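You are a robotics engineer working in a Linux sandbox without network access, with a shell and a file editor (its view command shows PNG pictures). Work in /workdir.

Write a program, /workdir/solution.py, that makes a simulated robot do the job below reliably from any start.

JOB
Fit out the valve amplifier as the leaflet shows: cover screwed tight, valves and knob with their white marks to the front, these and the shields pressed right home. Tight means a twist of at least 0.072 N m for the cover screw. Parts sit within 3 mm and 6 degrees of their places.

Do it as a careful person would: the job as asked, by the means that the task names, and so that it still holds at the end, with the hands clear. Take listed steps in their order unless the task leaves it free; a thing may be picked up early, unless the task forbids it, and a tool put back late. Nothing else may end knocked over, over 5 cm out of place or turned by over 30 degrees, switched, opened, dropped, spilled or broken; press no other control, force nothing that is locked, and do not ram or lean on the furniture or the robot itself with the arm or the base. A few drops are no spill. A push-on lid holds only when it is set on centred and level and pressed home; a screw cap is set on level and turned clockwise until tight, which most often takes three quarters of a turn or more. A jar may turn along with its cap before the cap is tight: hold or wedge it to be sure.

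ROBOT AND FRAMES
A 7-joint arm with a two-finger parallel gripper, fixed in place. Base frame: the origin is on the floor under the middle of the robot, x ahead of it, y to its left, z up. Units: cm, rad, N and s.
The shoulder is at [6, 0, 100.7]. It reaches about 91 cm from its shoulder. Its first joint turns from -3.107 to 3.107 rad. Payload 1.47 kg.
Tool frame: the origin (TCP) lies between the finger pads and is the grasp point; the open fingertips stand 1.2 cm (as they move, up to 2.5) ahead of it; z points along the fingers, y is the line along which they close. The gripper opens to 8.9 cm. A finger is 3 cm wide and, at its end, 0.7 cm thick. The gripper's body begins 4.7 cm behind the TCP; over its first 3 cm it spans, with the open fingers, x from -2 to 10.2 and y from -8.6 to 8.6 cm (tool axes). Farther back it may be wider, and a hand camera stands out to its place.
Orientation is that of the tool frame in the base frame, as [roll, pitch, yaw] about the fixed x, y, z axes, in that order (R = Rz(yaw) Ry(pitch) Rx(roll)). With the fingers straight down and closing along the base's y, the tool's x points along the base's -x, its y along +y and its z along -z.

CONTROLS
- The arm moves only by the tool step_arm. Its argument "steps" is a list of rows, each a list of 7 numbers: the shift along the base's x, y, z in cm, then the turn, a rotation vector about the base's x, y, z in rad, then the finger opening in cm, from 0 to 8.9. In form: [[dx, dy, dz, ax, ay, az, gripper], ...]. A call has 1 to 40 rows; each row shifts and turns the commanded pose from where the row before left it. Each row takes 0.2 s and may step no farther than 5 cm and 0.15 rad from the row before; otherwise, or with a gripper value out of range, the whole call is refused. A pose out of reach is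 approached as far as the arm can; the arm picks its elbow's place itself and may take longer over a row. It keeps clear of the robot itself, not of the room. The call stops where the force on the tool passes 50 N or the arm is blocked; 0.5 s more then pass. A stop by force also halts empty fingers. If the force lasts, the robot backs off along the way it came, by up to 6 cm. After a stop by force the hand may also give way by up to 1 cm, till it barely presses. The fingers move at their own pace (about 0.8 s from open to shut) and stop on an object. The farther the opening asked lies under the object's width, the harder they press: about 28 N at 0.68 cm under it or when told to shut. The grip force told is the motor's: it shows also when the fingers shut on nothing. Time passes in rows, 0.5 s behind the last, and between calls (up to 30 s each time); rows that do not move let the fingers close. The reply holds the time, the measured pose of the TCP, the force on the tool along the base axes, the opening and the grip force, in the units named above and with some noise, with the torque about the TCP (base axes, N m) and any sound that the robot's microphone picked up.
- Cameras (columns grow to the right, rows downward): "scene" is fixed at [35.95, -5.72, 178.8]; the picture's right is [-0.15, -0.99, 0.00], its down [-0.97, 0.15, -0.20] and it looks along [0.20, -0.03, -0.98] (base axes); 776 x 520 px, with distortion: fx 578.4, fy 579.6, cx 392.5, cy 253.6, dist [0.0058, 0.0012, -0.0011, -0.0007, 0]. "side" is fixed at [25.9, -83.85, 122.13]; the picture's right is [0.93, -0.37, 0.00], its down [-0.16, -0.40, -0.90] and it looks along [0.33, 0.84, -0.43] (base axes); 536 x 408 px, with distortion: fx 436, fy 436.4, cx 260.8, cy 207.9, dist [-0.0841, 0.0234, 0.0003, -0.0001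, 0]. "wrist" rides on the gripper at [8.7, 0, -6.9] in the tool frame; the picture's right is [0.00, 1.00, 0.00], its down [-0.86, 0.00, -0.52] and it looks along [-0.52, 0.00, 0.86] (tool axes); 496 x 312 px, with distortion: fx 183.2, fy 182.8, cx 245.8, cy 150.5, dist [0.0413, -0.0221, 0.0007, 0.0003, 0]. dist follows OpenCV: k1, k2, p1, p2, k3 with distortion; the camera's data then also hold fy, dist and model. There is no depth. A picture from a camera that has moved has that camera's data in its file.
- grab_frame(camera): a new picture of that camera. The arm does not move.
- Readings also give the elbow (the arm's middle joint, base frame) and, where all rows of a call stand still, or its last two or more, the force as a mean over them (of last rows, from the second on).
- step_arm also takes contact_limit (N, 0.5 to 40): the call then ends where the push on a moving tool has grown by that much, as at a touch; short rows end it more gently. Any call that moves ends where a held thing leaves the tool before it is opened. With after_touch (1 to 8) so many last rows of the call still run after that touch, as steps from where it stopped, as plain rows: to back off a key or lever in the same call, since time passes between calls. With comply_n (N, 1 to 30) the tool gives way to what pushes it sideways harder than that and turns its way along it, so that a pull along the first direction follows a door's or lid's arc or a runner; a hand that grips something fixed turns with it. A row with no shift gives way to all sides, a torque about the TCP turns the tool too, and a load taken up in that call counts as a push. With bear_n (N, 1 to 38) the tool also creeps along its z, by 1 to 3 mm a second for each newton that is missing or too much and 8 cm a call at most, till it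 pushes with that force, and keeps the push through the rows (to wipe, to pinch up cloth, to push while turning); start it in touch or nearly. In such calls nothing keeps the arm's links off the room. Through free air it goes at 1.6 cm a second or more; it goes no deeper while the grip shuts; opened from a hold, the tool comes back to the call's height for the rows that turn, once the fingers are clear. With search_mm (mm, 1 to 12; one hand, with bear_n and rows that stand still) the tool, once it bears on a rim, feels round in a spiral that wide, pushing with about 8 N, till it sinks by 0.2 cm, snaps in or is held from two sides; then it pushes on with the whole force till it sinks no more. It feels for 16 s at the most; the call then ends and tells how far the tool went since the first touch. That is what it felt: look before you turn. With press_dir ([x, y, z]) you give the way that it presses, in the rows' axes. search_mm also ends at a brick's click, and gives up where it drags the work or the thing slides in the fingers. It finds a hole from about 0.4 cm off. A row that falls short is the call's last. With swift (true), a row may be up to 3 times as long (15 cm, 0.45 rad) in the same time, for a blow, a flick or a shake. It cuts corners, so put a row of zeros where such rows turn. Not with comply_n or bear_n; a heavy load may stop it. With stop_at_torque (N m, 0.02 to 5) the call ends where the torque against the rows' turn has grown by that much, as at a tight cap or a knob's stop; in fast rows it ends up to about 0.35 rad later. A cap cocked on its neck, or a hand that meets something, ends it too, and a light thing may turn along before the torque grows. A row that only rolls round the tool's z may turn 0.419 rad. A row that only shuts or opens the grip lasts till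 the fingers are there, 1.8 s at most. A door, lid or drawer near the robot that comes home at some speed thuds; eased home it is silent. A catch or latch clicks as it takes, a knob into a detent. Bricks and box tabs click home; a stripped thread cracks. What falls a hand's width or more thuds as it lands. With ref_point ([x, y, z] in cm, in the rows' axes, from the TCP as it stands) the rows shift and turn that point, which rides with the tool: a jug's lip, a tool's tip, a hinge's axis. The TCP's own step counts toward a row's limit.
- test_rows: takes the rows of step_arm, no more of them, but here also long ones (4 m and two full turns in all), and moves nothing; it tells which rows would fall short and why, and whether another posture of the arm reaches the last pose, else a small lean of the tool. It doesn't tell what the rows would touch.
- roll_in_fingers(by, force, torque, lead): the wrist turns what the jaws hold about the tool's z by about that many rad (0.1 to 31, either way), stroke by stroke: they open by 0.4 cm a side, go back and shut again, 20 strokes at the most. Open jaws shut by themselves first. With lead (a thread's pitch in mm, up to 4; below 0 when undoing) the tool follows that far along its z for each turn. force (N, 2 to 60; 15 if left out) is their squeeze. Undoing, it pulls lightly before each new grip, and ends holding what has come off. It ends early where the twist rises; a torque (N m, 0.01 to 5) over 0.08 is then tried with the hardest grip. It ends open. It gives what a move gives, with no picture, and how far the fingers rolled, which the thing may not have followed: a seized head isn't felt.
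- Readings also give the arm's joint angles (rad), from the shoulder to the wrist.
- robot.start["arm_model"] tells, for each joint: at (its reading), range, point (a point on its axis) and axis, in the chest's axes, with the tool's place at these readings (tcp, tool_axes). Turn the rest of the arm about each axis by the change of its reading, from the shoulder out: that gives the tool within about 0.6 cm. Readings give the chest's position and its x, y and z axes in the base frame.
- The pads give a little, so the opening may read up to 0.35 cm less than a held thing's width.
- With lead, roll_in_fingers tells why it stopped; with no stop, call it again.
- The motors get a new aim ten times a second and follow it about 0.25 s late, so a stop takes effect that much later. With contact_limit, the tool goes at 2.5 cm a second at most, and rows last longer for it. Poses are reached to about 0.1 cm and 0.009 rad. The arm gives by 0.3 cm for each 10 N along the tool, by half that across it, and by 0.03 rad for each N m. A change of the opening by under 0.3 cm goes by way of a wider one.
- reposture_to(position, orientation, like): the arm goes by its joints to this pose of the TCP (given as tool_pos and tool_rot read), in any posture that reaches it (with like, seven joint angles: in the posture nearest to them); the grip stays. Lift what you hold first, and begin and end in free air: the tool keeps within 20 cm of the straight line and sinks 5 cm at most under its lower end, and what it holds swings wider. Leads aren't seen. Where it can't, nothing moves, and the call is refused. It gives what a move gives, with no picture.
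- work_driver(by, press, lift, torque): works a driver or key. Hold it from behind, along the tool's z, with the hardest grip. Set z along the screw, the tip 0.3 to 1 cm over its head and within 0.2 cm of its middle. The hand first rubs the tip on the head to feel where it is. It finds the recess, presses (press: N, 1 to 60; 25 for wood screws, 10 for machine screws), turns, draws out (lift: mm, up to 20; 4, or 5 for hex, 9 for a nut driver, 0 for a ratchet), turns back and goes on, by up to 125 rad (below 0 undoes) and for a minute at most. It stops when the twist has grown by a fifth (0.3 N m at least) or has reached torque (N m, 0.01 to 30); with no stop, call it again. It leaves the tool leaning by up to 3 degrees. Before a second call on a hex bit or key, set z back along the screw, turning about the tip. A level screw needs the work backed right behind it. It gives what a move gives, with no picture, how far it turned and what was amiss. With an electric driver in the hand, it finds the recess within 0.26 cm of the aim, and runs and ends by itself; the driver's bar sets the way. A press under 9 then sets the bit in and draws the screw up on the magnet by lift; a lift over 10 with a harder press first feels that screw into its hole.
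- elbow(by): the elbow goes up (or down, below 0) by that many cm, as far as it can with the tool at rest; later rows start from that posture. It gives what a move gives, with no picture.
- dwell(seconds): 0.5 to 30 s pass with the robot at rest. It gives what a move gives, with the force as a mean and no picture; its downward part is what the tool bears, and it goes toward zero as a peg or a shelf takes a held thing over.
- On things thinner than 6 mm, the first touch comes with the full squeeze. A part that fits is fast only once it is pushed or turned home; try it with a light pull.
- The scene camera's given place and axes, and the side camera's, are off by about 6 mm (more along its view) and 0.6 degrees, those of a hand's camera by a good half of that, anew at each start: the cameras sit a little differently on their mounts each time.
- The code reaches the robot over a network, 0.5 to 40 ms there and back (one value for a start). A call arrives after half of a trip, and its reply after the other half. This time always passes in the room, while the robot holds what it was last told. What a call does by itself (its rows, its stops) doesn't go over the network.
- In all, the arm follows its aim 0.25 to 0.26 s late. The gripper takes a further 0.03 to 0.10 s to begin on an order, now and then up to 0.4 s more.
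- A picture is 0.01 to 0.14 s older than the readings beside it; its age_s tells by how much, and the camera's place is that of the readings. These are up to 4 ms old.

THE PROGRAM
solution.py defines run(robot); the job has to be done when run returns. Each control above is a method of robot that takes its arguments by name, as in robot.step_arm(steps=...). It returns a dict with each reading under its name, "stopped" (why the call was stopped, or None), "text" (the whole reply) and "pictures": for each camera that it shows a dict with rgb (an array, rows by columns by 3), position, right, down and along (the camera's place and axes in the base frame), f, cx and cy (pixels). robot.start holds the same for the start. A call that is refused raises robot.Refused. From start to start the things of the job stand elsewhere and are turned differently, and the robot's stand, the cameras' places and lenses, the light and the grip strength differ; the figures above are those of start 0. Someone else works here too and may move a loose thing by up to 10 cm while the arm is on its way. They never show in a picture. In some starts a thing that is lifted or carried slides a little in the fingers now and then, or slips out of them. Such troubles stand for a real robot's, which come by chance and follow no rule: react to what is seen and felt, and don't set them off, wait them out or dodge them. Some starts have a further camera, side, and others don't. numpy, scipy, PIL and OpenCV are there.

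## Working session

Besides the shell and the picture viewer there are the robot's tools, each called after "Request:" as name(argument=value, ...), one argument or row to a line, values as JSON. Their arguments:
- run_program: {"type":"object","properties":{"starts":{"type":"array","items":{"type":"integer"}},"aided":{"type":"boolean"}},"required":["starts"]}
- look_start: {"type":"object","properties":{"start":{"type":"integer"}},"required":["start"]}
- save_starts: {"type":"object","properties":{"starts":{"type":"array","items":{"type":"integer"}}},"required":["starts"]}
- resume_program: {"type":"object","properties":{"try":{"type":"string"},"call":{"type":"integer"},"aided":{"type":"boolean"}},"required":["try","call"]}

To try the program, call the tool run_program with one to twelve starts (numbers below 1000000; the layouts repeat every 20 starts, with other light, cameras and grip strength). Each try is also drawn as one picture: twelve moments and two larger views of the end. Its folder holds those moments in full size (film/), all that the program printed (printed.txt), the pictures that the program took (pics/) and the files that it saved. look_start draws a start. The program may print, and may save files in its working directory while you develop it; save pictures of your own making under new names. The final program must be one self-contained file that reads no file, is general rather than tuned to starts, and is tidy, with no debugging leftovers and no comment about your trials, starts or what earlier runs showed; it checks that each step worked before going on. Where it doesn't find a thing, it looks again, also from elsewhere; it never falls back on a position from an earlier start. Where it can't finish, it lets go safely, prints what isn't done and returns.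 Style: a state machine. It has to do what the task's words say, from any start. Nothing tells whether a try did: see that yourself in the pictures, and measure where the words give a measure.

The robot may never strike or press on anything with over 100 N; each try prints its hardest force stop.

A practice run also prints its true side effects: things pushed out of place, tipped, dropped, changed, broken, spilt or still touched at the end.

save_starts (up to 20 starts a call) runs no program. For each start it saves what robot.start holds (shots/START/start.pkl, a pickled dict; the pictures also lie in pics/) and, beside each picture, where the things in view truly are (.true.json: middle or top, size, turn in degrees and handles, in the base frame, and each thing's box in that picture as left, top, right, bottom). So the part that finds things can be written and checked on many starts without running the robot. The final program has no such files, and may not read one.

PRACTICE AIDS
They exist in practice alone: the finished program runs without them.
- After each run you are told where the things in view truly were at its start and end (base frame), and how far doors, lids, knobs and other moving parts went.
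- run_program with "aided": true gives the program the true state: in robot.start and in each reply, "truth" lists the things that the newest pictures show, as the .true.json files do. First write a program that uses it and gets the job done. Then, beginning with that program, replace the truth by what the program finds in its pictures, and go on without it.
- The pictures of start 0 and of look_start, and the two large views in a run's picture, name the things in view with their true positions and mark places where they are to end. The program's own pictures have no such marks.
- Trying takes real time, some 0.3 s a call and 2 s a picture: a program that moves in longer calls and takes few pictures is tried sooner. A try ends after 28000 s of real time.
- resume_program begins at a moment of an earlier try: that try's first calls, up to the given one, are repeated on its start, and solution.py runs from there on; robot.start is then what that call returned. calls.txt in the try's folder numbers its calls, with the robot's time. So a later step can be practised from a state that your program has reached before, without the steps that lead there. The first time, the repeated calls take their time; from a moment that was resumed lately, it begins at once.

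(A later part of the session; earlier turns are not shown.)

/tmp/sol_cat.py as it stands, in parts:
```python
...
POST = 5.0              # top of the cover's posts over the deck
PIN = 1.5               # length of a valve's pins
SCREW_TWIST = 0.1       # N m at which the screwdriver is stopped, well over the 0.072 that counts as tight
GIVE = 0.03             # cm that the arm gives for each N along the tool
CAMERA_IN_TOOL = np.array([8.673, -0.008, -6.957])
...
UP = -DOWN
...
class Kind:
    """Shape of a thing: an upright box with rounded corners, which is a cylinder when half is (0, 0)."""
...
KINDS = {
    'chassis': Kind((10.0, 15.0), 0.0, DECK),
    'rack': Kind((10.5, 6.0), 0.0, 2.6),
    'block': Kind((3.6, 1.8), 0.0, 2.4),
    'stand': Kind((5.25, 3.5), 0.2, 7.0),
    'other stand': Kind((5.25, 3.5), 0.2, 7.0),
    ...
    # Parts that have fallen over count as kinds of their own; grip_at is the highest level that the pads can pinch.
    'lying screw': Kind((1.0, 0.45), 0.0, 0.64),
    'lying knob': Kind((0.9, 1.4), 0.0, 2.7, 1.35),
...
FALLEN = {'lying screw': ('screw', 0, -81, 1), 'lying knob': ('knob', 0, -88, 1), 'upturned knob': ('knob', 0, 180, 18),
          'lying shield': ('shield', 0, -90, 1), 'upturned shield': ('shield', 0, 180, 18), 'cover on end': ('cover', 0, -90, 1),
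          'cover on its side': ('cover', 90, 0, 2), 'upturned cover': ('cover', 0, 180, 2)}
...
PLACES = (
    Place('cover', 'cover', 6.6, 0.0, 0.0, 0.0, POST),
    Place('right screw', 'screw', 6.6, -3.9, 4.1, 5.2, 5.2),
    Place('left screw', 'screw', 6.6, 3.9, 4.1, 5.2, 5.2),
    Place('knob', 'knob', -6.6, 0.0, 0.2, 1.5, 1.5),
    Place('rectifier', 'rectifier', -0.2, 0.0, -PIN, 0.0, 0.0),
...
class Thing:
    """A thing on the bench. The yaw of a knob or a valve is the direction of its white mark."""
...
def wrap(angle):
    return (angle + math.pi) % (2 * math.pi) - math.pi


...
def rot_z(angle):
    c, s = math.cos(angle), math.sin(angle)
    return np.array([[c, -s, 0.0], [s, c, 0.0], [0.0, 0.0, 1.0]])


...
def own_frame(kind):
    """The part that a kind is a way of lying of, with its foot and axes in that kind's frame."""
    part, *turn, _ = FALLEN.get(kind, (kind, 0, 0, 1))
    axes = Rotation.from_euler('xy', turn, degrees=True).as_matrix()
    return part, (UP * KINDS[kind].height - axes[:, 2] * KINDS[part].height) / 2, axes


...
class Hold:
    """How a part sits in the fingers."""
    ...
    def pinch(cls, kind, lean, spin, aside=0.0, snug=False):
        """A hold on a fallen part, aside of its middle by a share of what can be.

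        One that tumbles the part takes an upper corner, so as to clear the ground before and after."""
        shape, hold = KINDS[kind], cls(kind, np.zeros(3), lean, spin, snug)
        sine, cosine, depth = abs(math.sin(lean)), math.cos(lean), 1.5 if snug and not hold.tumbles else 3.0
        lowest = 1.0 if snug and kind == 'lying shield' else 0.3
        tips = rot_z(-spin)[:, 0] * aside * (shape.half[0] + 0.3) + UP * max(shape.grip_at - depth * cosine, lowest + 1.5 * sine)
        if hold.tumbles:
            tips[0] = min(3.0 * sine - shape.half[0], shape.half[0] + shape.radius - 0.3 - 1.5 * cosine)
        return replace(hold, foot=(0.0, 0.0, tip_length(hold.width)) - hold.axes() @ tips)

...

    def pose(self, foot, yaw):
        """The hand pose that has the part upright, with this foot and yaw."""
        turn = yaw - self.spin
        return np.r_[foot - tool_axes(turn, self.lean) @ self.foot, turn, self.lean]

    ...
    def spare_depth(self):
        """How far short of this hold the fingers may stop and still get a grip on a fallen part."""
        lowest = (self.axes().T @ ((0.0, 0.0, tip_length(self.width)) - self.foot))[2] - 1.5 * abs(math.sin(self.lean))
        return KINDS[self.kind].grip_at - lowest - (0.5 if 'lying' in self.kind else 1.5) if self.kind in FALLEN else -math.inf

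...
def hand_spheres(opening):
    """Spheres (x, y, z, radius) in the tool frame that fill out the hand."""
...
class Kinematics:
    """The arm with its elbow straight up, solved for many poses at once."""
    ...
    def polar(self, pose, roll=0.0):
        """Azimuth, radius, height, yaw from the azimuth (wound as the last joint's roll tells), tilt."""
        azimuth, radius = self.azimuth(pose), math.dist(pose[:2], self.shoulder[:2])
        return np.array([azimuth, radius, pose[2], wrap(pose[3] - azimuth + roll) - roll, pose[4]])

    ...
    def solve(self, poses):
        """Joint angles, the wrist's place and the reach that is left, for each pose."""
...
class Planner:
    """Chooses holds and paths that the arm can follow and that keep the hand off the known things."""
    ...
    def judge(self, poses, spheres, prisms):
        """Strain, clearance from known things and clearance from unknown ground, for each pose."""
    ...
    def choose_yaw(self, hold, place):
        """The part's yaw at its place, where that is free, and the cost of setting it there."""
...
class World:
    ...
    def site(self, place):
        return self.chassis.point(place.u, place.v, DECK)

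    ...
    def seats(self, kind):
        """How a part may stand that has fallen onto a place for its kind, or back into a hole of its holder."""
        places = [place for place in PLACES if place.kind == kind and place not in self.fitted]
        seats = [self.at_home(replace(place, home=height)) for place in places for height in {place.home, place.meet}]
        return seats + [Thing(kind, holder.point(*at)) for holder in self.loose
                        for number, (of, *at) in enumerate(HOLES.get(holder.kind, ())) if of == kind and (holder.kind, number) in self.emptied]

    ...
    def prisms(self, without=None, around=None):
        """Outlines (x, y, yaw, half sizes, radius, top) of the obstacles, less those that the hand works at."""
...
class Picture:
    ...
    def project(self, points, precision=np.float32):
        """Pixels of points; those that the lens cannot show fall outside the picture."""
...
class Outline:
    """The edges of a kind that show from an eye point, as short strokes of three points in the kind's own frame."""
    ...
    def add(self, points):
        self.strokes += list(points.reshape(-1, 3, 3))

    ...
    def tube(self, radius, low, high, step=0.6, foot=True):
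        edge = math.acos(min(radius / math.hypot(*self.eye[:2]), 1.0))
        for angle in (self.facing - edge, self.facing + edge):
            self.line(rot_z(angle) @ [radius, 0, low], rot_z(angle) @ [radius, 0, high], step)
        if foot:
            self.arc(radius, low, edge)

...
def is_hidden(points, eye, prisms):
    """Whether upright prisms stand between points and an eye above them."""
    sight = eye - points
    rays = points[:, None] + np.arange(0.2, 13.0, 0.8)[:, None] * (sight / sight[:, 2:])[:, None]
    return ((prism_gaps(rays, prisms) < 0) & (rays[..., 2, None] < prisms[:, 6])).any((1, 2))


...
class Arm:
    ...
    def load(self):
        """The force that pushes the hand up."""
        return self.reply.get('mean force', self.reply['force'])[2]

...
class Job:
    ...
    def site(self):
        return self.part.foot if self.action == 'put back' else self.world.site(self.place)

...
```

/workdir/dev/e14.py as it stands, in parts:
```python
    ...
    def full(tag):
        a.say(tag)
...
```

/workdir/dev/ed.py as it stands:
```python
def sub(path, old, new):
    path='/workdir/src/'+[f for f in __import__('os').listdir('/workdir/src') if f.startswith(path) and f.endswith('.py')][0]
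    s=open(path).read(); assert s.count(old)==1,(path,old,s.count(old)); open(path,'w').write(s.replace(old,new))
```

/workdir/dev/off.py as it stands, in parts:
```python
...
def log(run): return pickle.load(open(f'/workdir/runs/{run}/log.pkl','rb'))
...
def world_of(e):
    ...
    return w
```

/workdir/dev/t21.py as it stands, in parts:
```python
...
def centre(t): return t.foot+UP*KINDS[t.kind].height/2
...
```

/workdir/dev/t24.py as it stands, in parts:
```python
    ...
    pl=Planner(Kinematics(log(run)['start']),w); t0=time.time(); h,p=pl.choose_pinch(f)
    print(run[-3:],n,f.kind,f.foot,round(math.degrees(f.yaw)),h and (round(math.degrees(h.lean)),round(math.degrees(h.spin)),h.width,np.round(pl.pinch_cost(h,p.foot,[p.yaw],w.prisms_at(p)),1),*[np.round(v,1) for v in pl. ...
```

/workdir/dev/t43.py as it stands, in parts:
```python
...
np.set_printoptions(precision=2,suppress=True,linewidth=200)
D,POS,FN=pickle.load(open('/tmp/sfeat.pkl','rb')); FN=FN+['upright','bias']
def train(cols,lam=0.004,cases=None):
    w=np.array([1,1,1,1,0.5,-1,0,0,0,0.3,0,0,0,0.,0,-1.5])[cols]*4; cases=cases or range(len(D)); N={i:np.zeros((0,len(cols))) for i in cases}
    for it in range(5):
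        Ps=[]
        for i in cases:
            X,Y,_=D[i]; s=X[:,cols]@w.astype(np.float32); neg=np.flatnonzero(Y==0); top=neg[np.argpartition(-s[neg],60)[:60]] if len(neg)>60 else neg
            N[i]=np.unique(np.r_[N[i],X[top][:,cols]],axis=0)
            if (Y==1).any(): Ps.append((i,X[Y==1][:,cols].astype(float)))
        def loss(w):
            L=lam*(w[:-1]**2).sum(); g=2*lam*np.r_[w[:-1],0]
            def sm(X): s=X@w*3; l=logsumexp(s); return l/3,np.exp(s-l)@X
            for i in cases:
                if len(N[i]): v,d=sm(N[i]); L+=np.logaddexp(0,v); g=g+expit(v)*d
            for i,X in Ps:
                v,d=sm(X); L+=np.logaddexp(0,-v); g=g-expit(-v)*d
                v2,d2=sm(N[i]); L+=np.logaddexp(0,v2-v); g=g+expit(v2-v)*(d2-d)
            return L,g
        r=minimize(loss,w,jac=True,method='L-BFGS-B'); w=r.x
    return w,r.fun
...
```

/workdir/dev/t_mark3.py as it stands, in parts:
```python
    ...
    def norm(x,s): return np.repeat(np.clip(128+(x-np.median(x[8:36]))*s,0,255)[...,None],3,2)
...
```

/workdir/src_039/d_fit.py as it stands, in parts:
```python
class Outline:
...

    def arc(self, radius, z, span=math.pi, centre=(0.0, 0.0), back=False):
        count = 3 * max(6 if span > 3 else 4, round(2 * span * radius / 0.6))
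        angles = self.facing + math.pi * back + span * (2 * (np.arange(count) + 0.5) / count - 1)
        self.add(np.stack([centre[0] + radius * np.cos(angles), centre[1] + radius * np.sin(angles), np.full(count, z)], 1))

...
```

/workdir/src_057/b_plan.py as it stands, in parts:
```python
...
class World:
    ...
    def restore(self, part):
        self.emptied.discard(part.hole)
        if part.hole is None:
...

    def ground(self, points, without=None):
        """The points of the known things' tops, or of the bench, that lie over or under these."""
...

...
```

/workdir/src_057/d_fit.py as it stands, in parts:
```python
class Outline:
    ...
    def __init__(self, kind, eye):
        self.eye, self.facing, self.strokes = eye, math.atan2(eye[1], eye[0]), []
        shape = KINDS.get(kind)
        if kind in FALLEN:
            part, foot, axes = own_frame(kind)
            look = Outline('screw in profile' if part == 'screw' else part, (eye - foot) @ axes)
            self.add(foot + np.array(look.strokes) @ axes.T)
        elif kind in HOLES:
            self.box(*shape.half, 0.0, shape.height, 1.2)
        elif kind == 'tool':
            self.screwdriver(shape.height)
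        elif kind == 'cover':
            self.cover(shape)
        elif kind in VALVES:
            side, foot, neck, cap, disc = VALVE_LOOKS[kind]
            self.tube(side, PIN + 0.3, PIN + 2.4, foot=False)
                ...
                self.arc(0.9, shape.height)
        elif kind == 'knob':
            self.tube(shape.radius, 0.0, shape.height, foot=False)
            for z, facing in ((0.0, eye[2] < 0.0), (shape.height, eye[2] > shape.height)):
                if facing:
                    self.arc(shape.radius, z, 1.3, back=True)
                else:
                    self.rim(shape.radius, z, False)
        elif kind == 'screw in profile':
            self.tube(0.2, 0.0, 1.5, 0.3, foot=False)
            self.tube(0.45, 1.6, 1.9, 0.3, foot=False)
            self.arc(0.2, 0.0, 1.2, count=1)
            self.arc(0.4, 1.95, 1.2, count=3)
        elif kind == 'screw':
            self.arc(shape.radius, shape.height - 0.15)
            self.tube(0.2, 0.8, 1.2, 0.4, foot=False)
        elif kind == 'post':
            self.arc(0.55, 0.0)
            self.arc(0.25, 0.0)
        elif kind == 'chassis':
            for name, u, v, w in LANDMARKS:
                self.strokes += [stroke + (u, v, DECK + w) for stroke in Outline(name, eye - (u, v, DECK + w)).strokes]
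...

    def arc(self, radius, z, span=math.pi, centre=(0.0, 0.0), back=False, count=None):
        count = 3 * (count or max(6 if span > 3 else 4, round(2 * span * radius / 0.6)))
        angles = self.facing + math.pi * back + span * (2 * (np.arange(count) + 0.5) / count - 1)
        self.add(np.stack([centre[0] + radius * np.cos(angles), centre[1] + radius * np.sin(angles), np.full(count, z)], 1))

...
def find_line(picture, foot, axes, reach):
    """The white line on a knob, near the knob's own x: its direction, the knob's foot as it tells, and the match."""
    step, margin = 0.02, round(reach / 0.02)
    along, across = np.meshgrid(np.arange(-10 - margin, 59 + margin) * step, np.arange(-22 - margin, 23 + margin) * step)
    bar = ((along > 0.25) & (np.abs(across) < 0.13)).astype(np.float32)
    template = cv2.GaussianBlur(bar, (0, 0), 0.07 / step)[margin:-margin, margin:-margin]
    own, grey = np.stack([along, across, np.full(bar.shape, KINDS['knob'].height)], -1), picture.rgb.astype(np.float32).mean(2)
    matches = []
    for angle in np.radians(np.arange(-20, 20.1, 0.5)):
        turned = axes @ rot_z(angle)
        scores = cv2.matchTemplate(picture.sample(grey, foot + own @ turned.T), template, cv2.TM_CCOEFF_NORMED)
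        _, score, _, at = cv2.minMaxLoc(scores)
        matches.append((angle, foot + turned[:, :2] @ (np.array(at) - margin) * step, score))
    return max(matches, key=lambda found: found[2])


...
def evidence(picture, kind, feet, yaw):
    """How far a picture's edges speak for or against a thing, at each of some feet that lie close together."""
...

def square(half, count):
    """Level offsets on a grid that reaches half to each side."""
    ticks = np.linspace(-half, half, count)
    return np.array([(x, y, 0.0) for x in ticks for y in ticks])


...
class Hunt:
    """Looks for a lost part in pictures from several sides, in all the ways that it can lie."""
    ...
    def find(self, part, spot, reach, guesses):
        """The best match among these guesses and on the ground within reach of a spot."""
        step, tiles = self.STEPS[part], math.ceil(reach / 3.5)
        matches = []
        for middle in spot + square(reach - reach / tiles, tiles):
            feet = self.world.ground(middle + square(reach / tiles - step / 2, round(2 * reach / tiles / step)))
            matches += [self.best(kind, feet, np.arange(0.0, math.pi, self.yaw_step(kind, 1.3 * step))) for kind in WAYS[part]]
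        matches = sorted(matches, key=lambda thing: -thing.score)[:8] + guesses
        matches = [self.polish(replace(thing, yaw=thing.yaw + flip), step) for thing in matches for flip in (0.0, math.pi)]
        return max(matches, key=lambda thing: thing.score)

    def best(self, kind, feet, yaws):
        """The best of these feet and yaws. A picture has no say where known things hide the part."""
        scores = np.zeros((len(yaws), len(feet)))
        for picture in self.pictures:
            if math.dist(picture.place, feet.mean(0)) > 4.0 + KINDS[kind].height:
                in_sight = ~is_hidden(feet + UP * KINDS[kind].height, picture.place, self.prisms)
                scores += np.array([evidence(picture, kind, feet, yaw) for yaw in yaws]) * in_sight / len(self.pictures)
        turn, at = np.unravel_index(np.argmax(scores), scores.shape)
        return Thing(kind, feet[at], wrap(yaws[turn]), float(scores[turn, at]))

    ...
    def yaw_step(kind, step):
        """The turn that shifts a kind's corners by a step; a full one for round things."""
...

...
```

```bash
cd /workdir; cat >> dev/t43.py <<'E'
def margins(cols,w):
    P=[];N=[];W=[]
    for i,(X,Y,M) in enumerate(D):
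        s=X[:,cols]@w; n=s[Y==0].max() if (Y==0).any() else -99
        if (Y==1).any(): P.append(s[Y==1].max()); W.append(P[-1]-n)
        else: N.append(n)
    print('  pos',np.sort(P)[:8],'neg',np.sort(N)[::-1][:5],'margin',np.sort(W)[:7])
if __name__=='__main__':
    for names in sys.argv[1:]:
        cols=[k for k,n in enumerate(FN) if n in names.split(',')+['bias'] or names=='all']; print(names); margins(cols,train(cols)[0])
E
python3 dev/t43.py all side,head,glint,ringmax,ring2,beyond,chroma side,head,glint,ringmax,beyond side,head,glint,ringmax side,head,glint,ring2 side,head,glint,ringmax,ring2 side,head,glint,ringmax,ring2,chroma,upright side,head,glint,ringmax,beyond,upright,shanksal side,head,ringmax,beyond,chroma side,head,glint,ringmax,beyond,tipend,shanksal
```

```text
35.0 {'side': 9.5, 'sidemin': -2.4, 'head': 11.1, 'glint': 10.1, 'shanksal': 3.2, 'ring': 2.4, 'ringmax': -12.3, 'chroma': -5.8, 'beyond': -10.3, 'tipend': 2.9, 'shankdark': -2.1, 'shankbright': -0.3, 'headsal': 1.7, 'ring2': -11.1, 'upright': 1.4, 'bias': -5.8} {'ok': 26, 'bad': 0, 'miss': 6, 'fp': 0}
42.5 {'side': 9.1, 'head': 12.9, 'glint': 8.1, 'ringmax': -7.9, 'chroma': -6.2, 'beyond': -9.7, 'ring2': -10.0, 'bias': -5.0} {'ok': 23, 'bad': 3, 'miss': 6, 'fp': 0}
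45.6 {'side': 8.7, 'head': 12.6, 'glint': 7.3, 'ringmax': -12.0, 'beyond': -11.2, 'bias': -5.5} {'ok': 23, 'bad': 3, 'miss': 6, 'fp': 0}
54.6 {'side': 6.6, 'head': 12.4, 'glint': 5.2, 'ringmax': -13.0, 'bias': -4.5} {'ok': 19, 'bad': 3, 'miss': 10, 'fp': 1}
60.0 {'side': 6.7, 'head': 12.2, 'glint': 5.9, 'ring2': -23.7, 'bias': -5.9} {'ok': 19, 'bad': 1, 'miss': 12, 'fp': 1}
50.2 {'side': 7.3, 'head': 14.1, 'glint': 5.4, 'ringmax': -9.0, 'ring2': -13.9, 'bias': -4.4} {'ok': 23, 'bad': 3, 'miss': 6, 'fp': 1}
44.5 {'side': 7.3, 'head': 14.2, 'glint': 5.3, 'ringmax': -9.0, 'chroma': -7.6, 'ring2': -14.9, 'upright': 1.9, 'bias': -3.4} {'ok': 22, 'bad': 2, 'miss': 8, 'fp': 0}
41.3 {'side': 7.2, 'head': 13.2, 'glint': 7.3, 'shanksal': 2.1, 'ringmax': -14.5, 'beyond': -13.0, 'upright': 1.9, 'bias': -5.4} {'ok': 25, 'bad': 1, 'miss': 6, 'fp': 0}
50.8 {'side': 7.7, 'head': 16.8, 'ringmax': -9.7, 'chroma': -8.8, 'beyond': -7.4, 'bias': -4.5} {'ok': 18, 'bad': 5, 'miss': 9, 'fp': 0}
40.8 {'side': 8.4, 'head': 12.5, 'glint': 9.5, 'shanksal': 0.4, 'ringmax': -13.6, 'beyond': -11.9, 'tipend': 4.3, 'bias': -6.5} {'ok': 24, 'bad': 0, 'miss': 8, 'fp': 0}
all
  pos [-5.21 -3.07 -0.9  -0.58 -0.17 -0.07  0.06  0.13] neg [-0.8  -2.56 -4.02 -5.51 -5.71] margin [-0.82  0.31  0.36  1.3   1.35  1.77  1.85]
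side,head,glint,ringmax,ring2,beyond,chroma
  pos [-3.08 -2.67 -1.16 -0.97 -0.75 -0.52 -0.34 -0.02] neg [-2.34 -2.48 -3.88 -3.96 -4.63] margin [-1.51 -0.95 -0.8  -0.21  0.11  1.1   1.22]
side,head,glint,ringmax,beyond
  pos [-4.   -2.05 -1.39 -1.11 -1.06 -0.59 -0.43  0.07] neg [-0.6  -2.03 -2.49 -2.53 -2.73] margin [-1.42 -1.17 -0.65 -0.64  0.12  0.64  0.68]
side,head,glint,ringmax
  pos [-3.9  -1.52 -1.26 -1.24 -0.74 -0.66 -0.58 -0.35] neg [ 0.83 -2.21 -2.43 -2.55 -2.73] margin [-2.48 -1.81 -0.92 -0.61 -0.    0.01  1.11]
side,head,glint,ring2
  pos [-3.21 -2.23 -1.96 -1.61 -1.41 -1.21 -0.69 -0.68] neg [ 1.91 -0.23 -1.52 -1.93 -2.06] margin [-3.09 -2.01 -0.44 -0.38 -0.26  0.29  0.42]
side,head,glint,ringmax,ring2
  pos [-3.82 -2.16 -1.87 -1.32 -0.97 -0.89 -0.47 -0.29] neg [ 0.49 -2.08 -3.12 -3.17 -3.33] margin [-2.75 -1.34 -1.03 -0.45  0.11  0.32  0.47]
side,head,glint,ringmax,ring2,chroma,upright
  pos [-3.73 -1.79 -1.51 -1.1  -1.08 -0.63 -0.29 -0.27] neg [-1.97 -2.21 -3.61 -3.82 -3.98] margin [-2.71 -1.41  0.06  0.66  0.92  1.    1.23]
side,head,glint,ringmax,beyond,upright,shanksal
  pos [-5.48 -2.46 -1.35 -1.08 -0.78 -0.2  -0.    0.13] neg [-0.85 -1.87 -3.01 -3.07 -3.24] margin [-1.28 -1.15  0.18  0.57  0.57  1.    1.33]
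side,head,ringmax,beyond,chroma
  pos [-1.98 -1.97 -1.49 -1.4  -0.98 -0.96 -0.73 -0.48] neg [-1.13 -2.92 -3.04 -3.13 -3.52] margin [-2.26 -1.52 -0.35 -0.34 -0.16  0.21  0.6 ]
side,head,glint,ringmax,beyond,tipend,shanksal
  pos [-5.75 -2.67 -1.06 -0.79 -0.53 -0.22 -0.09 -0.08] neg [-1.08 -1.31 -1.6  -2.18 -2.44] margin [-1.06  0.33  0.38  0.43  0.63  1.09  1.49]
```

```bash
cd /workdir; python3 - <<'E'
exec(open('dev/ed.py').read())
sub('a',"PIN = 1.5               # length of a valve's pins\n","PIN = 1.5               # length of a valve's pins\nHEAD = 1.72             # from a screw's tip to the middle of its head\n")
sub('a',"'lying screw': Kind((1.0, 0.45), 0.0, 0.64),","'lying screw': Kind((1.0, 0.45), 0.0, 0.64, 0.45),")
sub('a',"""        if hold.tumbles:
            tips[0] = min(""","""        if kind == 'lying screw':       # by its head, with most of the shank standing out beside the pads
            tips = np.array([0.1 - HEAD, 0.0, 0.1])
        elif hold.tumbles:
            tips[0] = min(""")
sub('a',"""    def pose(self, foot, yaw):
        \"\"\"The hand pose that has""","""    def righted(self):
        \"\"\"A lying screw whose shank points away from the camera gets upright as the hand tilts; this hold as one on that.\"\"\"
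        if self.kind != 'lying screw' or not self.spin:
            return self
        part, foot, axes = own_frame(self.kind)
        return Hold(part, self.foot + self.axes() @ foot, math.acos(axes[2, 2]), 0.0)

    def pose(self, foot, yaw):
        \"\"\"The hand pose that has""")
sub('a',"""        return KINDS[self.kind].grip_at - lowest - (0.5 if 'lying' in self.kind else 1.5) if self.kind in FALLEN else -math.inf""",
"""        bite = 0.1 if self.kind == 'lying screw' else 0.5 if 'lying' in self.kind else 1.5
        return KINDS[self.kind].grip_at - lowest - bite if self.kind in FALLEN else -math.inf""")
E
cat > dev/t44.py <<'E'
exec(open('dev/off.py').read())
seen=set()
for r in sorted(glob.glob('runs/0*/log.pkl'),reverse=True):
    run=r.split('/')[1]; lay=int(run.split('start')[1])%20
    if lay in seen or os.path.getsize(r)<3e6: continue
    D=log(run); es=[e for e in D['log'] if 'cover' in e['fitted'] and len(e['fitted'])==1 and 'visited' in e]
    if not es or 'arm_model' not in D['start']: continue
    seen.add(lay); w=world_of(es[0]); kin=Kinematics(D['start']); pl=Planner(kin,w); h=Hold.pinch('lying screw',0.0,math.pi).righted(); out=[]
    for place in PLACES[1:3]:
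        yaw,cost=pl.choose_yaw(h,place); pose=h.pose(w.site(place)+UP*place.home,yaw); st,gap,unk,_=pl.judge(pose[None],hand_spheres(h.opening),w.prisms(around=place))
        out.append((round(cost,1),round(math.degrees(kin.polar(pose)[3])),st.round(2)[0],gap.round(1)[0],kin.solve(pose[None])[0][0,3:].round(1)))
    print(lay,run,w.chassis.foot[:2],*out)
print(h)
E
python3 dev/t44.py | sed 's/np.float64//g'
```

```text
19 058_start1019 [48.77  2.  ] (2.9, -120, (0.19), (0.7), array([ 1. , -0.8,  2.2,  2.4])) (3.8, 55, (0.85), (0.7), array([ 2.3,  1.6,  1.4, -2.7]))
14 058_start1014 [53.83 -8.02] (3.8, 59, (0.78), (0.7), array([ 2.1,  1.6,  1.4, -2.6])) (3.0, 66, (0.52), (0.7), array([ 2. ,  1.5,  1.5, -2.6]))
11 056_start171 [60.4   1.19] (2.3, 116, (0.01), (0.7), array([ 1.2,  0.8,  2.1, -2.5])) (2.6, -119, (0.0), (0.6), array([ 1.1, -0.8,  2.1,  2.5]))
10 056_start170 [63.78 -8.01] (4.3, 57, (0.92), (0.7), array([ 1.7,  1.7,  1.3, -2.5])) (3.2, 65, (0.63), (0.7), array([ 1.6,  1.5,  1.4, -2.4]))
9 056_start169 [60.11 -6.89] (4.2, 56, (0.94), (0.7), array([ 1.9,  1.7,  1.3, -2.6])) (1.9, 64, (0.64), (1.0), array([ 1.8,  1.5,  1.4, -2.5]))
8 056_start168 [63.79 -3.01] (4.3, -55, (0.98), (0.7), array([ 1.8, -1.7,  1.3,  2.5])) (3.8, 61, (0.78), (0.7), array([ 1.7,  1.6,  1.4, -2.5]))
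7 056_start167 [65.72 -2.41] (4.6, 66, (0.62), (0.5), array([ 1.5,  1.5,  1.4, -2.4])) (1.5, 59, (0.84), (1.8), array([ 1.7,  1.6,  1.3, -2.5]))
6 056_start166 [ 43.83 -13.  ] (1.2, -116, (0.05), (2.6), array([ 1.2, -0.8,  2.1,  2.5])) (1.9, 59, (0.93), (1.5), array([ 2.4,  1.5,  1.4, -2.8]))
5 056_start165 [53.82 -3.01] (4.2, -54, (0.95), (0.7), array([ 2.2, -1.7,  1.3,  2.7])) (3.4, 61, (0.7), (0.7), array([ 2.1,  1.5,  1.4, -2.6]))
4 056_start164 [58.77 -8.01] (4.1, 58, (0.87), (0.7), array([ 1.9,  1.6,  1.3, -2.6])) (3.2, 66, (0.58), (0.7), array([ 1.8,  1.5,  1.4, -2.5]))
3 056_start163 [53.82 -2.99] (4.3, -54, (0.95), (0.7), array([ 2.2, -1.7,  1.3,  2.7])) (3.4, 61, (0.7), (0.7), array([ 2.1,  1.6,  1.4, -2.6]))
2 056_start162 [63.82  6.98] (3.2, -64, (0.66), (0.7), array([ 1.6, -1.5,  1.4,  2.4])) (4.4, -56, (0.96), (0.7), array([ 1.8, -1.7,  1.3,  2.5]))
1 056_start161 [43.77  1.99] (2.6, -134, (0.27), (2.6), array([ 0.9, -0.7,  2.3,  2.6])) (2.8, 129, (0.25), (2.6), array([ 1.1,  0.7,  2.2, -2.6]))
0 056_start160 [53.77 -8.01] (3.8, 59, (0.78), (0.7), array([ 2.1,  1.6,  1.4, -2.6])) (2.9, 66, (0.52), (0.7), array([ 2. ,  1.5,  1.5, -2.6]))
12 049_start172 [58.76 -8.03] (4.1, 58, (0.86), (0.7), array([ 1.9,  1.6,  1.3, -2.6])) (3.2, 66, (0.58), (0.7), array([ 1.8,  1.5,  1.4, -2.5]))
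18 047_start218 [58.8   1.95] (3.7, -60, (0.79), (0.7), array([ 1.9, -1.6,  1.4,  2.6])) (4.1, 56, (0.94), (0.7), array([ 2. ,  1.7,  1.3, -2.6]))
16 047_start216 [58.78  2.  ] (3.5, -60, (0.79), (0.7), array([ 1.9, -1.6,  1.4,  2.6])) (4.3, 56, (0.94), (0.7), array([ 2. ,  1.7,  1.3, -2.6]))
15 047_start215 [48.81 -2.98] (2.8, -114, (0.0), (0.7), array([ 1.1, -0.9,  2.1,  2.5])) (3.4, 61, (0.7), (0.7), array([ 2.2,  1.5,  1.4, -2.7]))
13 045_start173 [ 32.38 -29.55] (3.3, -129, (0.43), (2.6), array([ 0.9, -0.7,  2.3,  2.5])) (4.0, 60, (0.85), (0.7), array([ 2.4,  1.5,  1.4, -2.8]))
17 036_start17 [63.79 -3.03] (4.3, -55, (0.99), (0.7), array([ 1.8, -1.7,  1.3,  2.5])) (3.7, 61, (0.78), (0.7), array([ 1.7,  1.6,  1.4, -2.5]))
Hold(kind='screw', foot=array([-2.61, -0.  ,  2.44]), lean=1.413716694115407, spin=0.0, snug=False)
```

```bash
cd /workdir; sed -n 232,238p src/b_plan.py; python3 - <<'E'
exec(open('dev/ed.py').read())
sub('d',"""            look = Outline('screw in profile' if part == 'screw' else part, (eye - foot) @ axes)
            self.add(foot + np.array(look.strokes) @ axes.T)
""","""            self.add(foot + np.array(Outline(part, (eye - foot) @ axes).strokes) @ axes.T)
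""")
sub('d',"""        elif kind == 'screw in profile':
            self.tube(0.2, 0.0, 1.5, 0.3, foot=False)
            self.tube(0.45, 1.6, 1.9, 0.3, foot=False)
            self.arc(0.2, 0.0, 1.2, count=1)
            self.arc(0.4, 1.95, 1.2, count=3)
""","")
sub('d',"""back=False, count=None):
        count = 3 * (count or max(6 if span > 3 else 4, round(2 * span * radius / 0.6)))""","""back=False):
        count = 3 * max(6 if span > 3 else 4, round(2 * span * radius / 0.6))""")
sub('d',"""def square(half, count):""",'''def screw_evidence(picture, kind, feet, yaw):
    """The same for a screw, which is too small and too shiny to be told by its outline alone.

    Points are complex numbers, in cm from the middle of its head: along the screw as the picture has it, and across."""
    _, foot, axes = own_frame(kind)
    ends, middle = (foot + np.outer((0.0, HEAD), axes[:, 2])) @ rot_z(yaw).T, feet.mean(0)
    scale = picture.focal[0] / ((middle + ends[1] - picture.place) @ picture.axes[:, 2])
    way = complex(*np.diff(picture.project(middle + ends), axis=0)[0]) / scale + 1e-6
    heads, length, way = picture.project(feet + ends[1])[:, None], abs(way), way / abs(way)

    def sample(image, points):
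        pixels = heads + scale * np.c_[(way * points).real, (way * points).imag]
        return cv2.remap(image, pixels.astype(np.float32), None, cv2.INTER_LINEAR)

    def slopes(points):
        return sample(picture.slopes[0], points) + 1j * sample(picture.slopes[1], points)

    def edge(points, normals):
        slope = slopes(points) / np.reshape(way * normals, (-1, 1))
        contrast = np.maximum(np.linalg.norm(slope.real, axis=2) - np.linalg.norm(slope.imag, axis=2), 0.0)
        return (contrast / (contrast + 0.04)).mean(1)

    fan, sides = np.exp(1j * np.radians(np.arange(-120, 121, 30))), np.array([[0.21j], [-0.21j]])
    shank = np.linspace(0.1 - length, min(0.1 - length, -0.55), 4)
    around = np.r_[0.9 * fan[1:-1], (shank[::2] + 3.3 * sides).ravel(), -length - 0.65 * fan[1:-1]]
    head, clutter = sample(picture.features, np.r_[0.0, 0.22 * 1j ** np.arange(4)]), np.linalg.norm(slopes(around), axis=2).max(1)
    glint = np.maximum(head[..., 0] - np.median(sample(picture.features, around)[..., 0], axis=1, keepdims=True), 0.0)
    cues = np.c_[edge((shank + sides).ravel(), 1j), edge(0.36 * fan.real + 0.45j * fan.imag, fan), edge(0.4 * sides[:, 0] - length, 1.0),
                 (glint / (glint + 0.25)).mean(1), np.linalg.norm(head[..., 1:].mean(1), axis=1), clutter / (clutter + 0.08),
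                 edge(((0.8, 1.1, -length - 0.5, -length - 0.8) + sides).ravel(), 1j)]
    return cues, sample(picture.free, np.array([0.0, -length])).all(1)


def square(half, count):''')
E
cat > dev/t45.py <<'E'
exec(open('dev/t21.py').read().split("if __name__")[0])
C=pickle.load(open('/tmp/screws.pkl','rb')); POS={i:Thing(**f) for i,f in pickle.load(open('/tmp/sfeat.pkl','rb'))[1].items()}
for c in C:
    R=[restore(e) for e in c['es']]; c['w']=R[0][0]; c['Ps']=[r[3] for r in R]
    c['T']=list({tuple(x['centre']):x for e in c['es'] for x in e['truth'] if x['name']=='cover screw'}.values())
def head(kind,feet,yaw):
    _,foot,axes=own_frame(kind); return feet+rot_z(yaw)@(foot+1.72*axes[:,2])
#MAIN
YAWS={'screw':np.zeros(1),'lying screw':np.radians(np.arange(0,360,10))}
D=[]
for i,c in enumerate(C):
    feet=c['w'].ground(c['spot']+square(3.0,55)); X=[];Y=[];M=[];prisms=c['w'].prisms()
    others=[np.array(x['centre']) for x in c['T']]; p=POS.get(i) if i!=49 else None
    for kind,yaws in YAWS.items():
        vis=[~is_hidden(feet+UP*KINDS[kind].height,P.place,prisms) for P in c['Ps']]
        for y in yaws:
            F=0
            for P,v in zip(c['Ps'],vis):
                cu,ok=screw_evidence(P,kind,feet,y); F=F+np.c_[cu,np.full(len(feet),kind=='screw'),np.ones(len(feet))]*(ok&v)[:,None]/4
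            lab=np.zeros(len(feet),int)
            for o in others:
                if p is None or math.dist(o,centre(p))>0.6: lab[np.linalg.norm(feet[:,:2]-o[:2],axis=1)<2.0]=-1
            if p and kind==p.kind:
                dh=np.linalg.norm(head(kind,feet,y)-head(kind,p.foot,p.yaw),axis=1); da=abs(wrap(y-p.yaw)) if kind!='screw' else 0
                lab[(dh<0.35)&(da<0.45)]=-1; lab[(dh<0.17)&(da<0.2)]=1
            lab[F[:,-1]<0.1]=-1
            X.append(F.astype(np.float32)); Y.append(lab)
    D.append((np.concatenate(X),np.concatenate(Y),None))
pickle.dump((D,None,['side','head','tip','glint','chroma','clutter','beyond']),open('/tmp/sfeat2.pkl','wb'))
E
time python3 dev/t45.py; sed "s/sfeat.pkl/sfeat2.pkl/; s/w=np.array(\[1,1,1,1,0.5,-1,0,0,0,0.3,0,0,0,0.,0,-1.5\])/w=np.array([2,3,1,2,-1,-3,-3,0,-1.])/" dev/t43.py > dev/t46.py; python3 dev/t46.py all; python3 dev/t46.py side,head,tip,glint,chroma,clutter,beyond side,head,glint,chroma,clutter,beyond,upright side,head,tip,glint,clutter,beyond,upright
```

```text
    def choose_drag(self, thing, place):
        """The shut fingertips on a hemmed-in part and a shift that gives it more room, or None.

        A part that can roll is only dragged lengthwise."""
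        shape, prisms, options, best = KINDS[thing.kind], self.world.prisms_at(thing), [], (2 * MAKESHIFT, None)
        outline = np.array([thing.point(u, v) for u, v in square(1.0, 5)[:, :2] * np.add(shape.half, 0.7 * shape.radius)])
        holds = [Hold.press(thing.kind, *angles) for angles in itertools.product(LEANS, np.radians(np.arange(-180, 180, 30)))]
0 4.2 -0.3
2 0.1 -3.0
6 -1.8 -0.5
8 -1.1 -2.8
9 3.0 0.1
10 2.7 0.6
11 5.2 -0.9
13 -4.2 -3.3
21 -1.2 -2.1
23 -0.7 -2.6
26 -1.8 -2.4
27 0.2 -1.8
31 6.7 -0.2
33 6.9 -0.2
34 0.3 -1.5
37 -0.4 -1.2
38 0.3 -2.5
41 1.9 0.9
42 9.9 -0.7
44 1.4 0.6
45 7.8 5.2
46 0.1 -1.7
47 2.5 0.6
48 1.6 0.2
51.4 {'side': 9.7, 'head': 21.1, 'tip': 2.6, 'glint': 5.7, 'chroma': -8.8, 'clutter': -14.7, 'beyond': -13.3, 'upright': 1.8, 'bias': -6.4} {'ok': 25, 'bad': 0, 'miss': 7, 'fp': 0}
all
  pos [-4.18 -1.79 -1.75 -1.16 -1.08 -0.75 -0.4   0.11] neg [-1.38 -1.51 -1.58 -1.76 -1.84] margin [-1.21 -0.92  0.63  0.72  0.8   0.93  0.99]
54.1 {'side': 9.8, 'head': 21.3, 'tip': 3.0, 'glint': 5.9, 'chroma': -9.3, 'clutter': -13.9, 'beyond': -12.5, 'bias': -6.7} {'ok': 24, 'bad': 0, 'miss': 8, 'fp': 0}
52.9 {'side': 10.1, 'head': 21.0, 'glint': 5.5, 'chroma': -8.8, 'clutter': -14.3, 'beyond': -14.4, 'upright': 1.9, 'bias': -6.1} {'ok': 25, 'bad': 0, 'miss': 7, 'fp': 0}
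53.5 {'side': 9.8, 'head': 21.4, 'tip': 2.7, 'glint': 5.5, 'clutter': -15.8, 'beyond': -12.9, 'upright': 1.9, 'bias': -7.3} {'ok': 24, 'bad': 0, 'miss': 8, 'fp': 0}
side,head,tip,glint,chroma,clutter,beyond
  pos [-3.66 -1.65 -1.58 -1.16 -0.94 -0.81 -0.51 -0.2 ] neg [-1.45 -1.51 -1.53 -1.58 -1.69] margin [-1.55 -0.44  0.33  0.4   0.63  0.74  0.75]
side,head,glint,chroma,clutter,beyond,upright
  pos [-3.75 -2.09 -1.55 -1.54 -0.92 -0.82 -0.4   0.09] neg [-1.22 -1.44 -1.44 -1.63 -1.63] margin [-1.18 -0.71  0.12  0.16  0.6   0.92  1.16]
side,head,tip,glint,clutter,beyond,upright
  pos [-4.93 -1.9  -1.87 -1.14 -1.03 -0.79 -0.21 -0.18] neg [-0.29 -0.84 -0.99 -1.32 -1.44] margin [-1.97 -1.22  0.49  0.56  0.6   0.94  0.97]
real	1m58.387s
user	1m50.538s
sys	0m4.612s
```

```bash
cd /workdir; python3 - <<'E'
exec(open('dev/ed.py').read())
s=open('src/d_fit.py').read()
a=s.index("    cues = np.c_[edge((shank"); b=s.index("def square(half")
s=s[:a]+'''    beyond = (0.8, 1.1, -length - 0.5, -length - 0.8) + sides       # where the edges of something longer would go on
    pro = 10.0 * edge(shank + sides, 1j) + 21.0 * edge(0.36 * fan.real + 0.45j * fan.imag, fan) + 5.5 * (glint / (glint + 0.25)).mean(1)
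    contra = 14.0 * edge(beyond, 1j) + 14.0 * clutter / (clutter + 0.08) + 9.0 * np.linalg.norm(head[..., 1:].mean(1), axis=1)
    return (pro - contra - (2.0 if kind in FALLEN else 0.5)) * sample(picture.free, np.array([0.0, -length])).all(1)


'''+s[b:]
open('src/d_fit.py','w').write(s)
sub('d',"pixels = heads + scale * np.c_[(way * points).real, (way * points).imag]","pixels = heads + scale * np.c_[(way * points).real.ravel(), (way * points).imag.ravel()]")
sub('d',"""    head, clutter = sample(picture.features, np.r_[0.0, 0.22 * 1j ** np.arange(4)]), np.linalg.norm(slopes(around), axis=2).max(1)
""","""    head = sample(picture.features, np.r_[0.0, 0.22 * 1j ** np.arange(4)])
    clutter = np.linalg.norm(slopes(around), axis=2).max(1)
""")
sub('d',"""            matches += [self.best(kind, feet, np.arange(0.0, math.pi, self.yaw_step(kind, 1.3 * step))) for kind in WAYS[part]]""",
"""            matches += [self.best(kind, feet, np.arange(0.0, span, self.yaw_step(kind, 1.3 * step))) for kind in WAYS[part]]""")
sub('d',"""        matches = []
        for middle in spot""","""        matches, span = [], 2 * math.pi if part == 'screw' else math.pi
        for middle in spot""")
sub('d',"""        scores = np.zeros((len(yaws), len(feet)))
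""","""        scores, weigh = np.zeros((len(yaws), len(feet))), screw_evidence if kind in WAYS['screw'] else evidence
""")
sub('d',"np.array([evidence(picture, kind, feet, yaw) for yaw in yaws])","np.array([weigh(picture, kind, feet, yaw) for yaw in yaws])")
E
cat > dev/t47.py <<'E'
exec(open('dev/t45.py').read().split("#MAIN")[0])
res=[]
for i,c in enumerate(C):
    w=c['w']; t0=time.time(); f=Hunt(c['Ps'],w).find('screw',c['spot'],float(sys.argv[1]),[t for t in w.seats('screw') if math.dist(t.foot[:2],c['spot'][:2])<4.5]); p=POS.get(i)
    x=min(c['T'],key=lambda x:math.dist(x['centre'],centre(f)),default=None); err=centre(f)-x['centre'] if x else np.full(3,99)
    res.append((f.score,f'{i} {f.kind} {f.score:.1f} err {err} '+(f'{p.kind} head {head(f.kind,f.foot,f.yaw)-head(p.kind,p.foot,p.yaw)} yaw {math.degrees(wrap(f.yaw-p.yaw))*(f.kind!="screw"):.0f}' if p else '-')+f' {time.time()-t0:.1f}s'))
for s,l in sorted(res): print(l)
E
python3 dev/t47.py 2.5
```

```text
24 screw -1.8 err [ 1.85 -7.   -1.63] - 0.8s
4 lying screw -1.7 err [ 4.62 -3.87  0.11] - 0.6s
12 lying screw -0.7 err [-0.31 -3.39 -5.14] - 0.6s
3 screw -0.7 err [-7.36 -2.56  8.72] - 0.6s
1 lying screw -0.3 err [-13.69  -4.23  -2.36] - 0.6s
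14 lying screw 0.0 err [-11.07   0.77  -0.04] - 0.6s
18 lying screw 0.0 err [ 7.05 -1.52 -0.04] - 33.9s
20 lying screw 0.0 err [ 0.87 -1.97  0.06] - 0.8s
30 lying screw 0.0 err [ -7.48 -11.25   0.02] - 0.8s
32 screw 0.0 err [ 9.51 -0.46 -5.88] - 0.9s
35 lying screw 0.0 err [ 0.31  5.18 -2.29] - 0.8s
7 lying screw 0.0 err [ 7.26 -7.04  0.11] - 0.6s
28 lying screw 0.2 err [-12.44  -7.95   0.02] - 0.8s
5 lying screw 0.5 err [7.18 2.32 0.11] - 0.6s
15 screw 0.7 err [ 1.54 40.5   0.64] - 0.6s
13 lying screw 0.7 err [-0.08  0.12  0.06] lying screw head [-0.04 -0.03  0.  ] yaw 1 0.6s
49 lying screw 2.4 err [ 0.05 -0.96  0.05] lying screw head [ 1.   -1.71  0.  ] yaw -117 0.8s
26 lying screw 2.7 err [ 0.3  -1.14 -0.01] lying screw head [-0.05  0.08  0.  ] yaw -110 0.8s
6 lying screw 3.4 err [ 0.38 -1.15  0.11] lying screw head [-0.05 -0.44  0.  ] yaw -76 0.6s
41 lying screw 3.5 err [ 0.43 -0.06  0.09] lying screw head [-0.07  0.04  0.  ] yaw -42 0.8s
8 lying screw 3.9 err [0.02 0.13 0.11] lying screw head [0.08 0.17 0.  ] yaw -5 0.6s
40 lying screw 4.0 err [-0.35  0.59  0.19] - 0.8s
43 lying screw 4.1 err [ 7.62 -6.32  1.91] - 0.8s
23 lying screw 4.1 err [ 0.15  0.02 -0.01] lying screw head [-0.06 -0.01  0.  ] yaw -17 0.8s
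2 lying screw 4.4 err [-0.04  0.12 -0.06] lying screw head [-0.17  0.    0.  ] yaw 4 0.6s
29 lying screw 4.6 err [-0.08  0.    0.02] lying screw head [ 0.08 -0.05  0.  ] yaw -4 0.8s
46 lying screw 5.1 err [-0.08 -0.    0.11] lying screw head [-0.04 -0.05  0.  ] yaw 1 0.8s
21 lying screw 5.8 err [-0.11  0.08  0.06] lying screw head [0.03 0.13 0.  ] yaw -4 0.8s
27 lying screw 5.9 err [-0.13  0.15  0.02] lying screw head [-0.04  0.14  0.  ] yaw -7 0.8s
47 screw 5.9 err [-0.2   0.1   0.03] screw head [-0.05 -0.    0.  ] yaw 0 0.8s
22 lying screw 6.1 err [-0.07  0.09  0.06] lying screw head [ 0.09 -0.06  0.  ] yaw -5 0.8s
48 screw 6.3 err [-0.06  0.07  0.03] screw head [-0.01  0.02  0.  ] yaw 0 0.8s
38 lying screw 6.3 err [-0.06  0.08  0.01] lying screw head [0.04 0.04 0.  ] yaw -5 0.8s
34 screw 6.4 err [-0.13  0.15 -0.08] screw head [ 0.02 -0.    0.  ] yaw 0 0.8s
25 screw 6.8 err [-0.02  0.04 -0.03] screw head [0.03 0.04 0.  ] yaw 0 0.8s
36 lying screw 7.5 err [-0.06 -0.04  0.01] lying screw head [ 0.05 -0.05  0.  ] yaw -7 0.8s
19 lying screw 7.6 err [-0.07  0.11  0.06] lying screw head [0.01 0.11 0.  ] yaw -4 0.8s
16 lying screw 7.7 err [ 0.07  0.14 -0.04] lying screw head [0.01 0.09 0.  ] yaw 1 0.6s
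44 lying screw 7.7 err [0.04 0.07 0.11] lying screw head [0.18 0.03 0.  ] yaw -15 0.8s
9 lying screw 8.5 err [0.   0.08 0.06] lying screw head [-0.11 -0.01  0.  ] yaw 5 0.6s
10 lying screw 8.6 err [-0.02  0.14  0.06] lying screw head [-0.05  0.05  0.  ] yaw 3 0.6s
39 screw 9.1 err [0.03 0.1  0.07] screw head [-0.02  0.05  0.  ] yaw 0 0.8s
17 lying screw 9.2 err [ 0.21 -0.14 -0.04] lying screw head [ 0.06 -0.03  0.  ] yaw 0 0.6s
31 screw 9.2 err [-0.09  0.14 -0.08] screw head [0.01 0.04 0.  ] yaw 0 0.8s
37 lying screw 9.3 err [-0.01 -0.01  0.01] lying screw head [ 0.03 -0.07  0.  ] yaw 1 0.8s
11 lying screw 11.2 err [-0.01  0.06  0.06] lying screw head [-0.04  0.01  0.  ] yaw 3 0.6s
0 lying screw 11.3 err [-0.    0.02 -0.06] lying screw head [-0.    0.03  0.  ] yaw 1 0.6s
33 screw 11.6 err [ 0.01 -0.01 -0.08] screw head [ 0.01 -0.06  0.  ] yaw 0 0.9s
45 screw 12.4 err [-0.03 -0.06  0.09] screw head [0.02 0.04 0.  ] yaw 0 0.8s
42 screw 16.1 err [0.05 0.05 0.07] screw head [0. 0. 0.] yaw 0 0.8s
```

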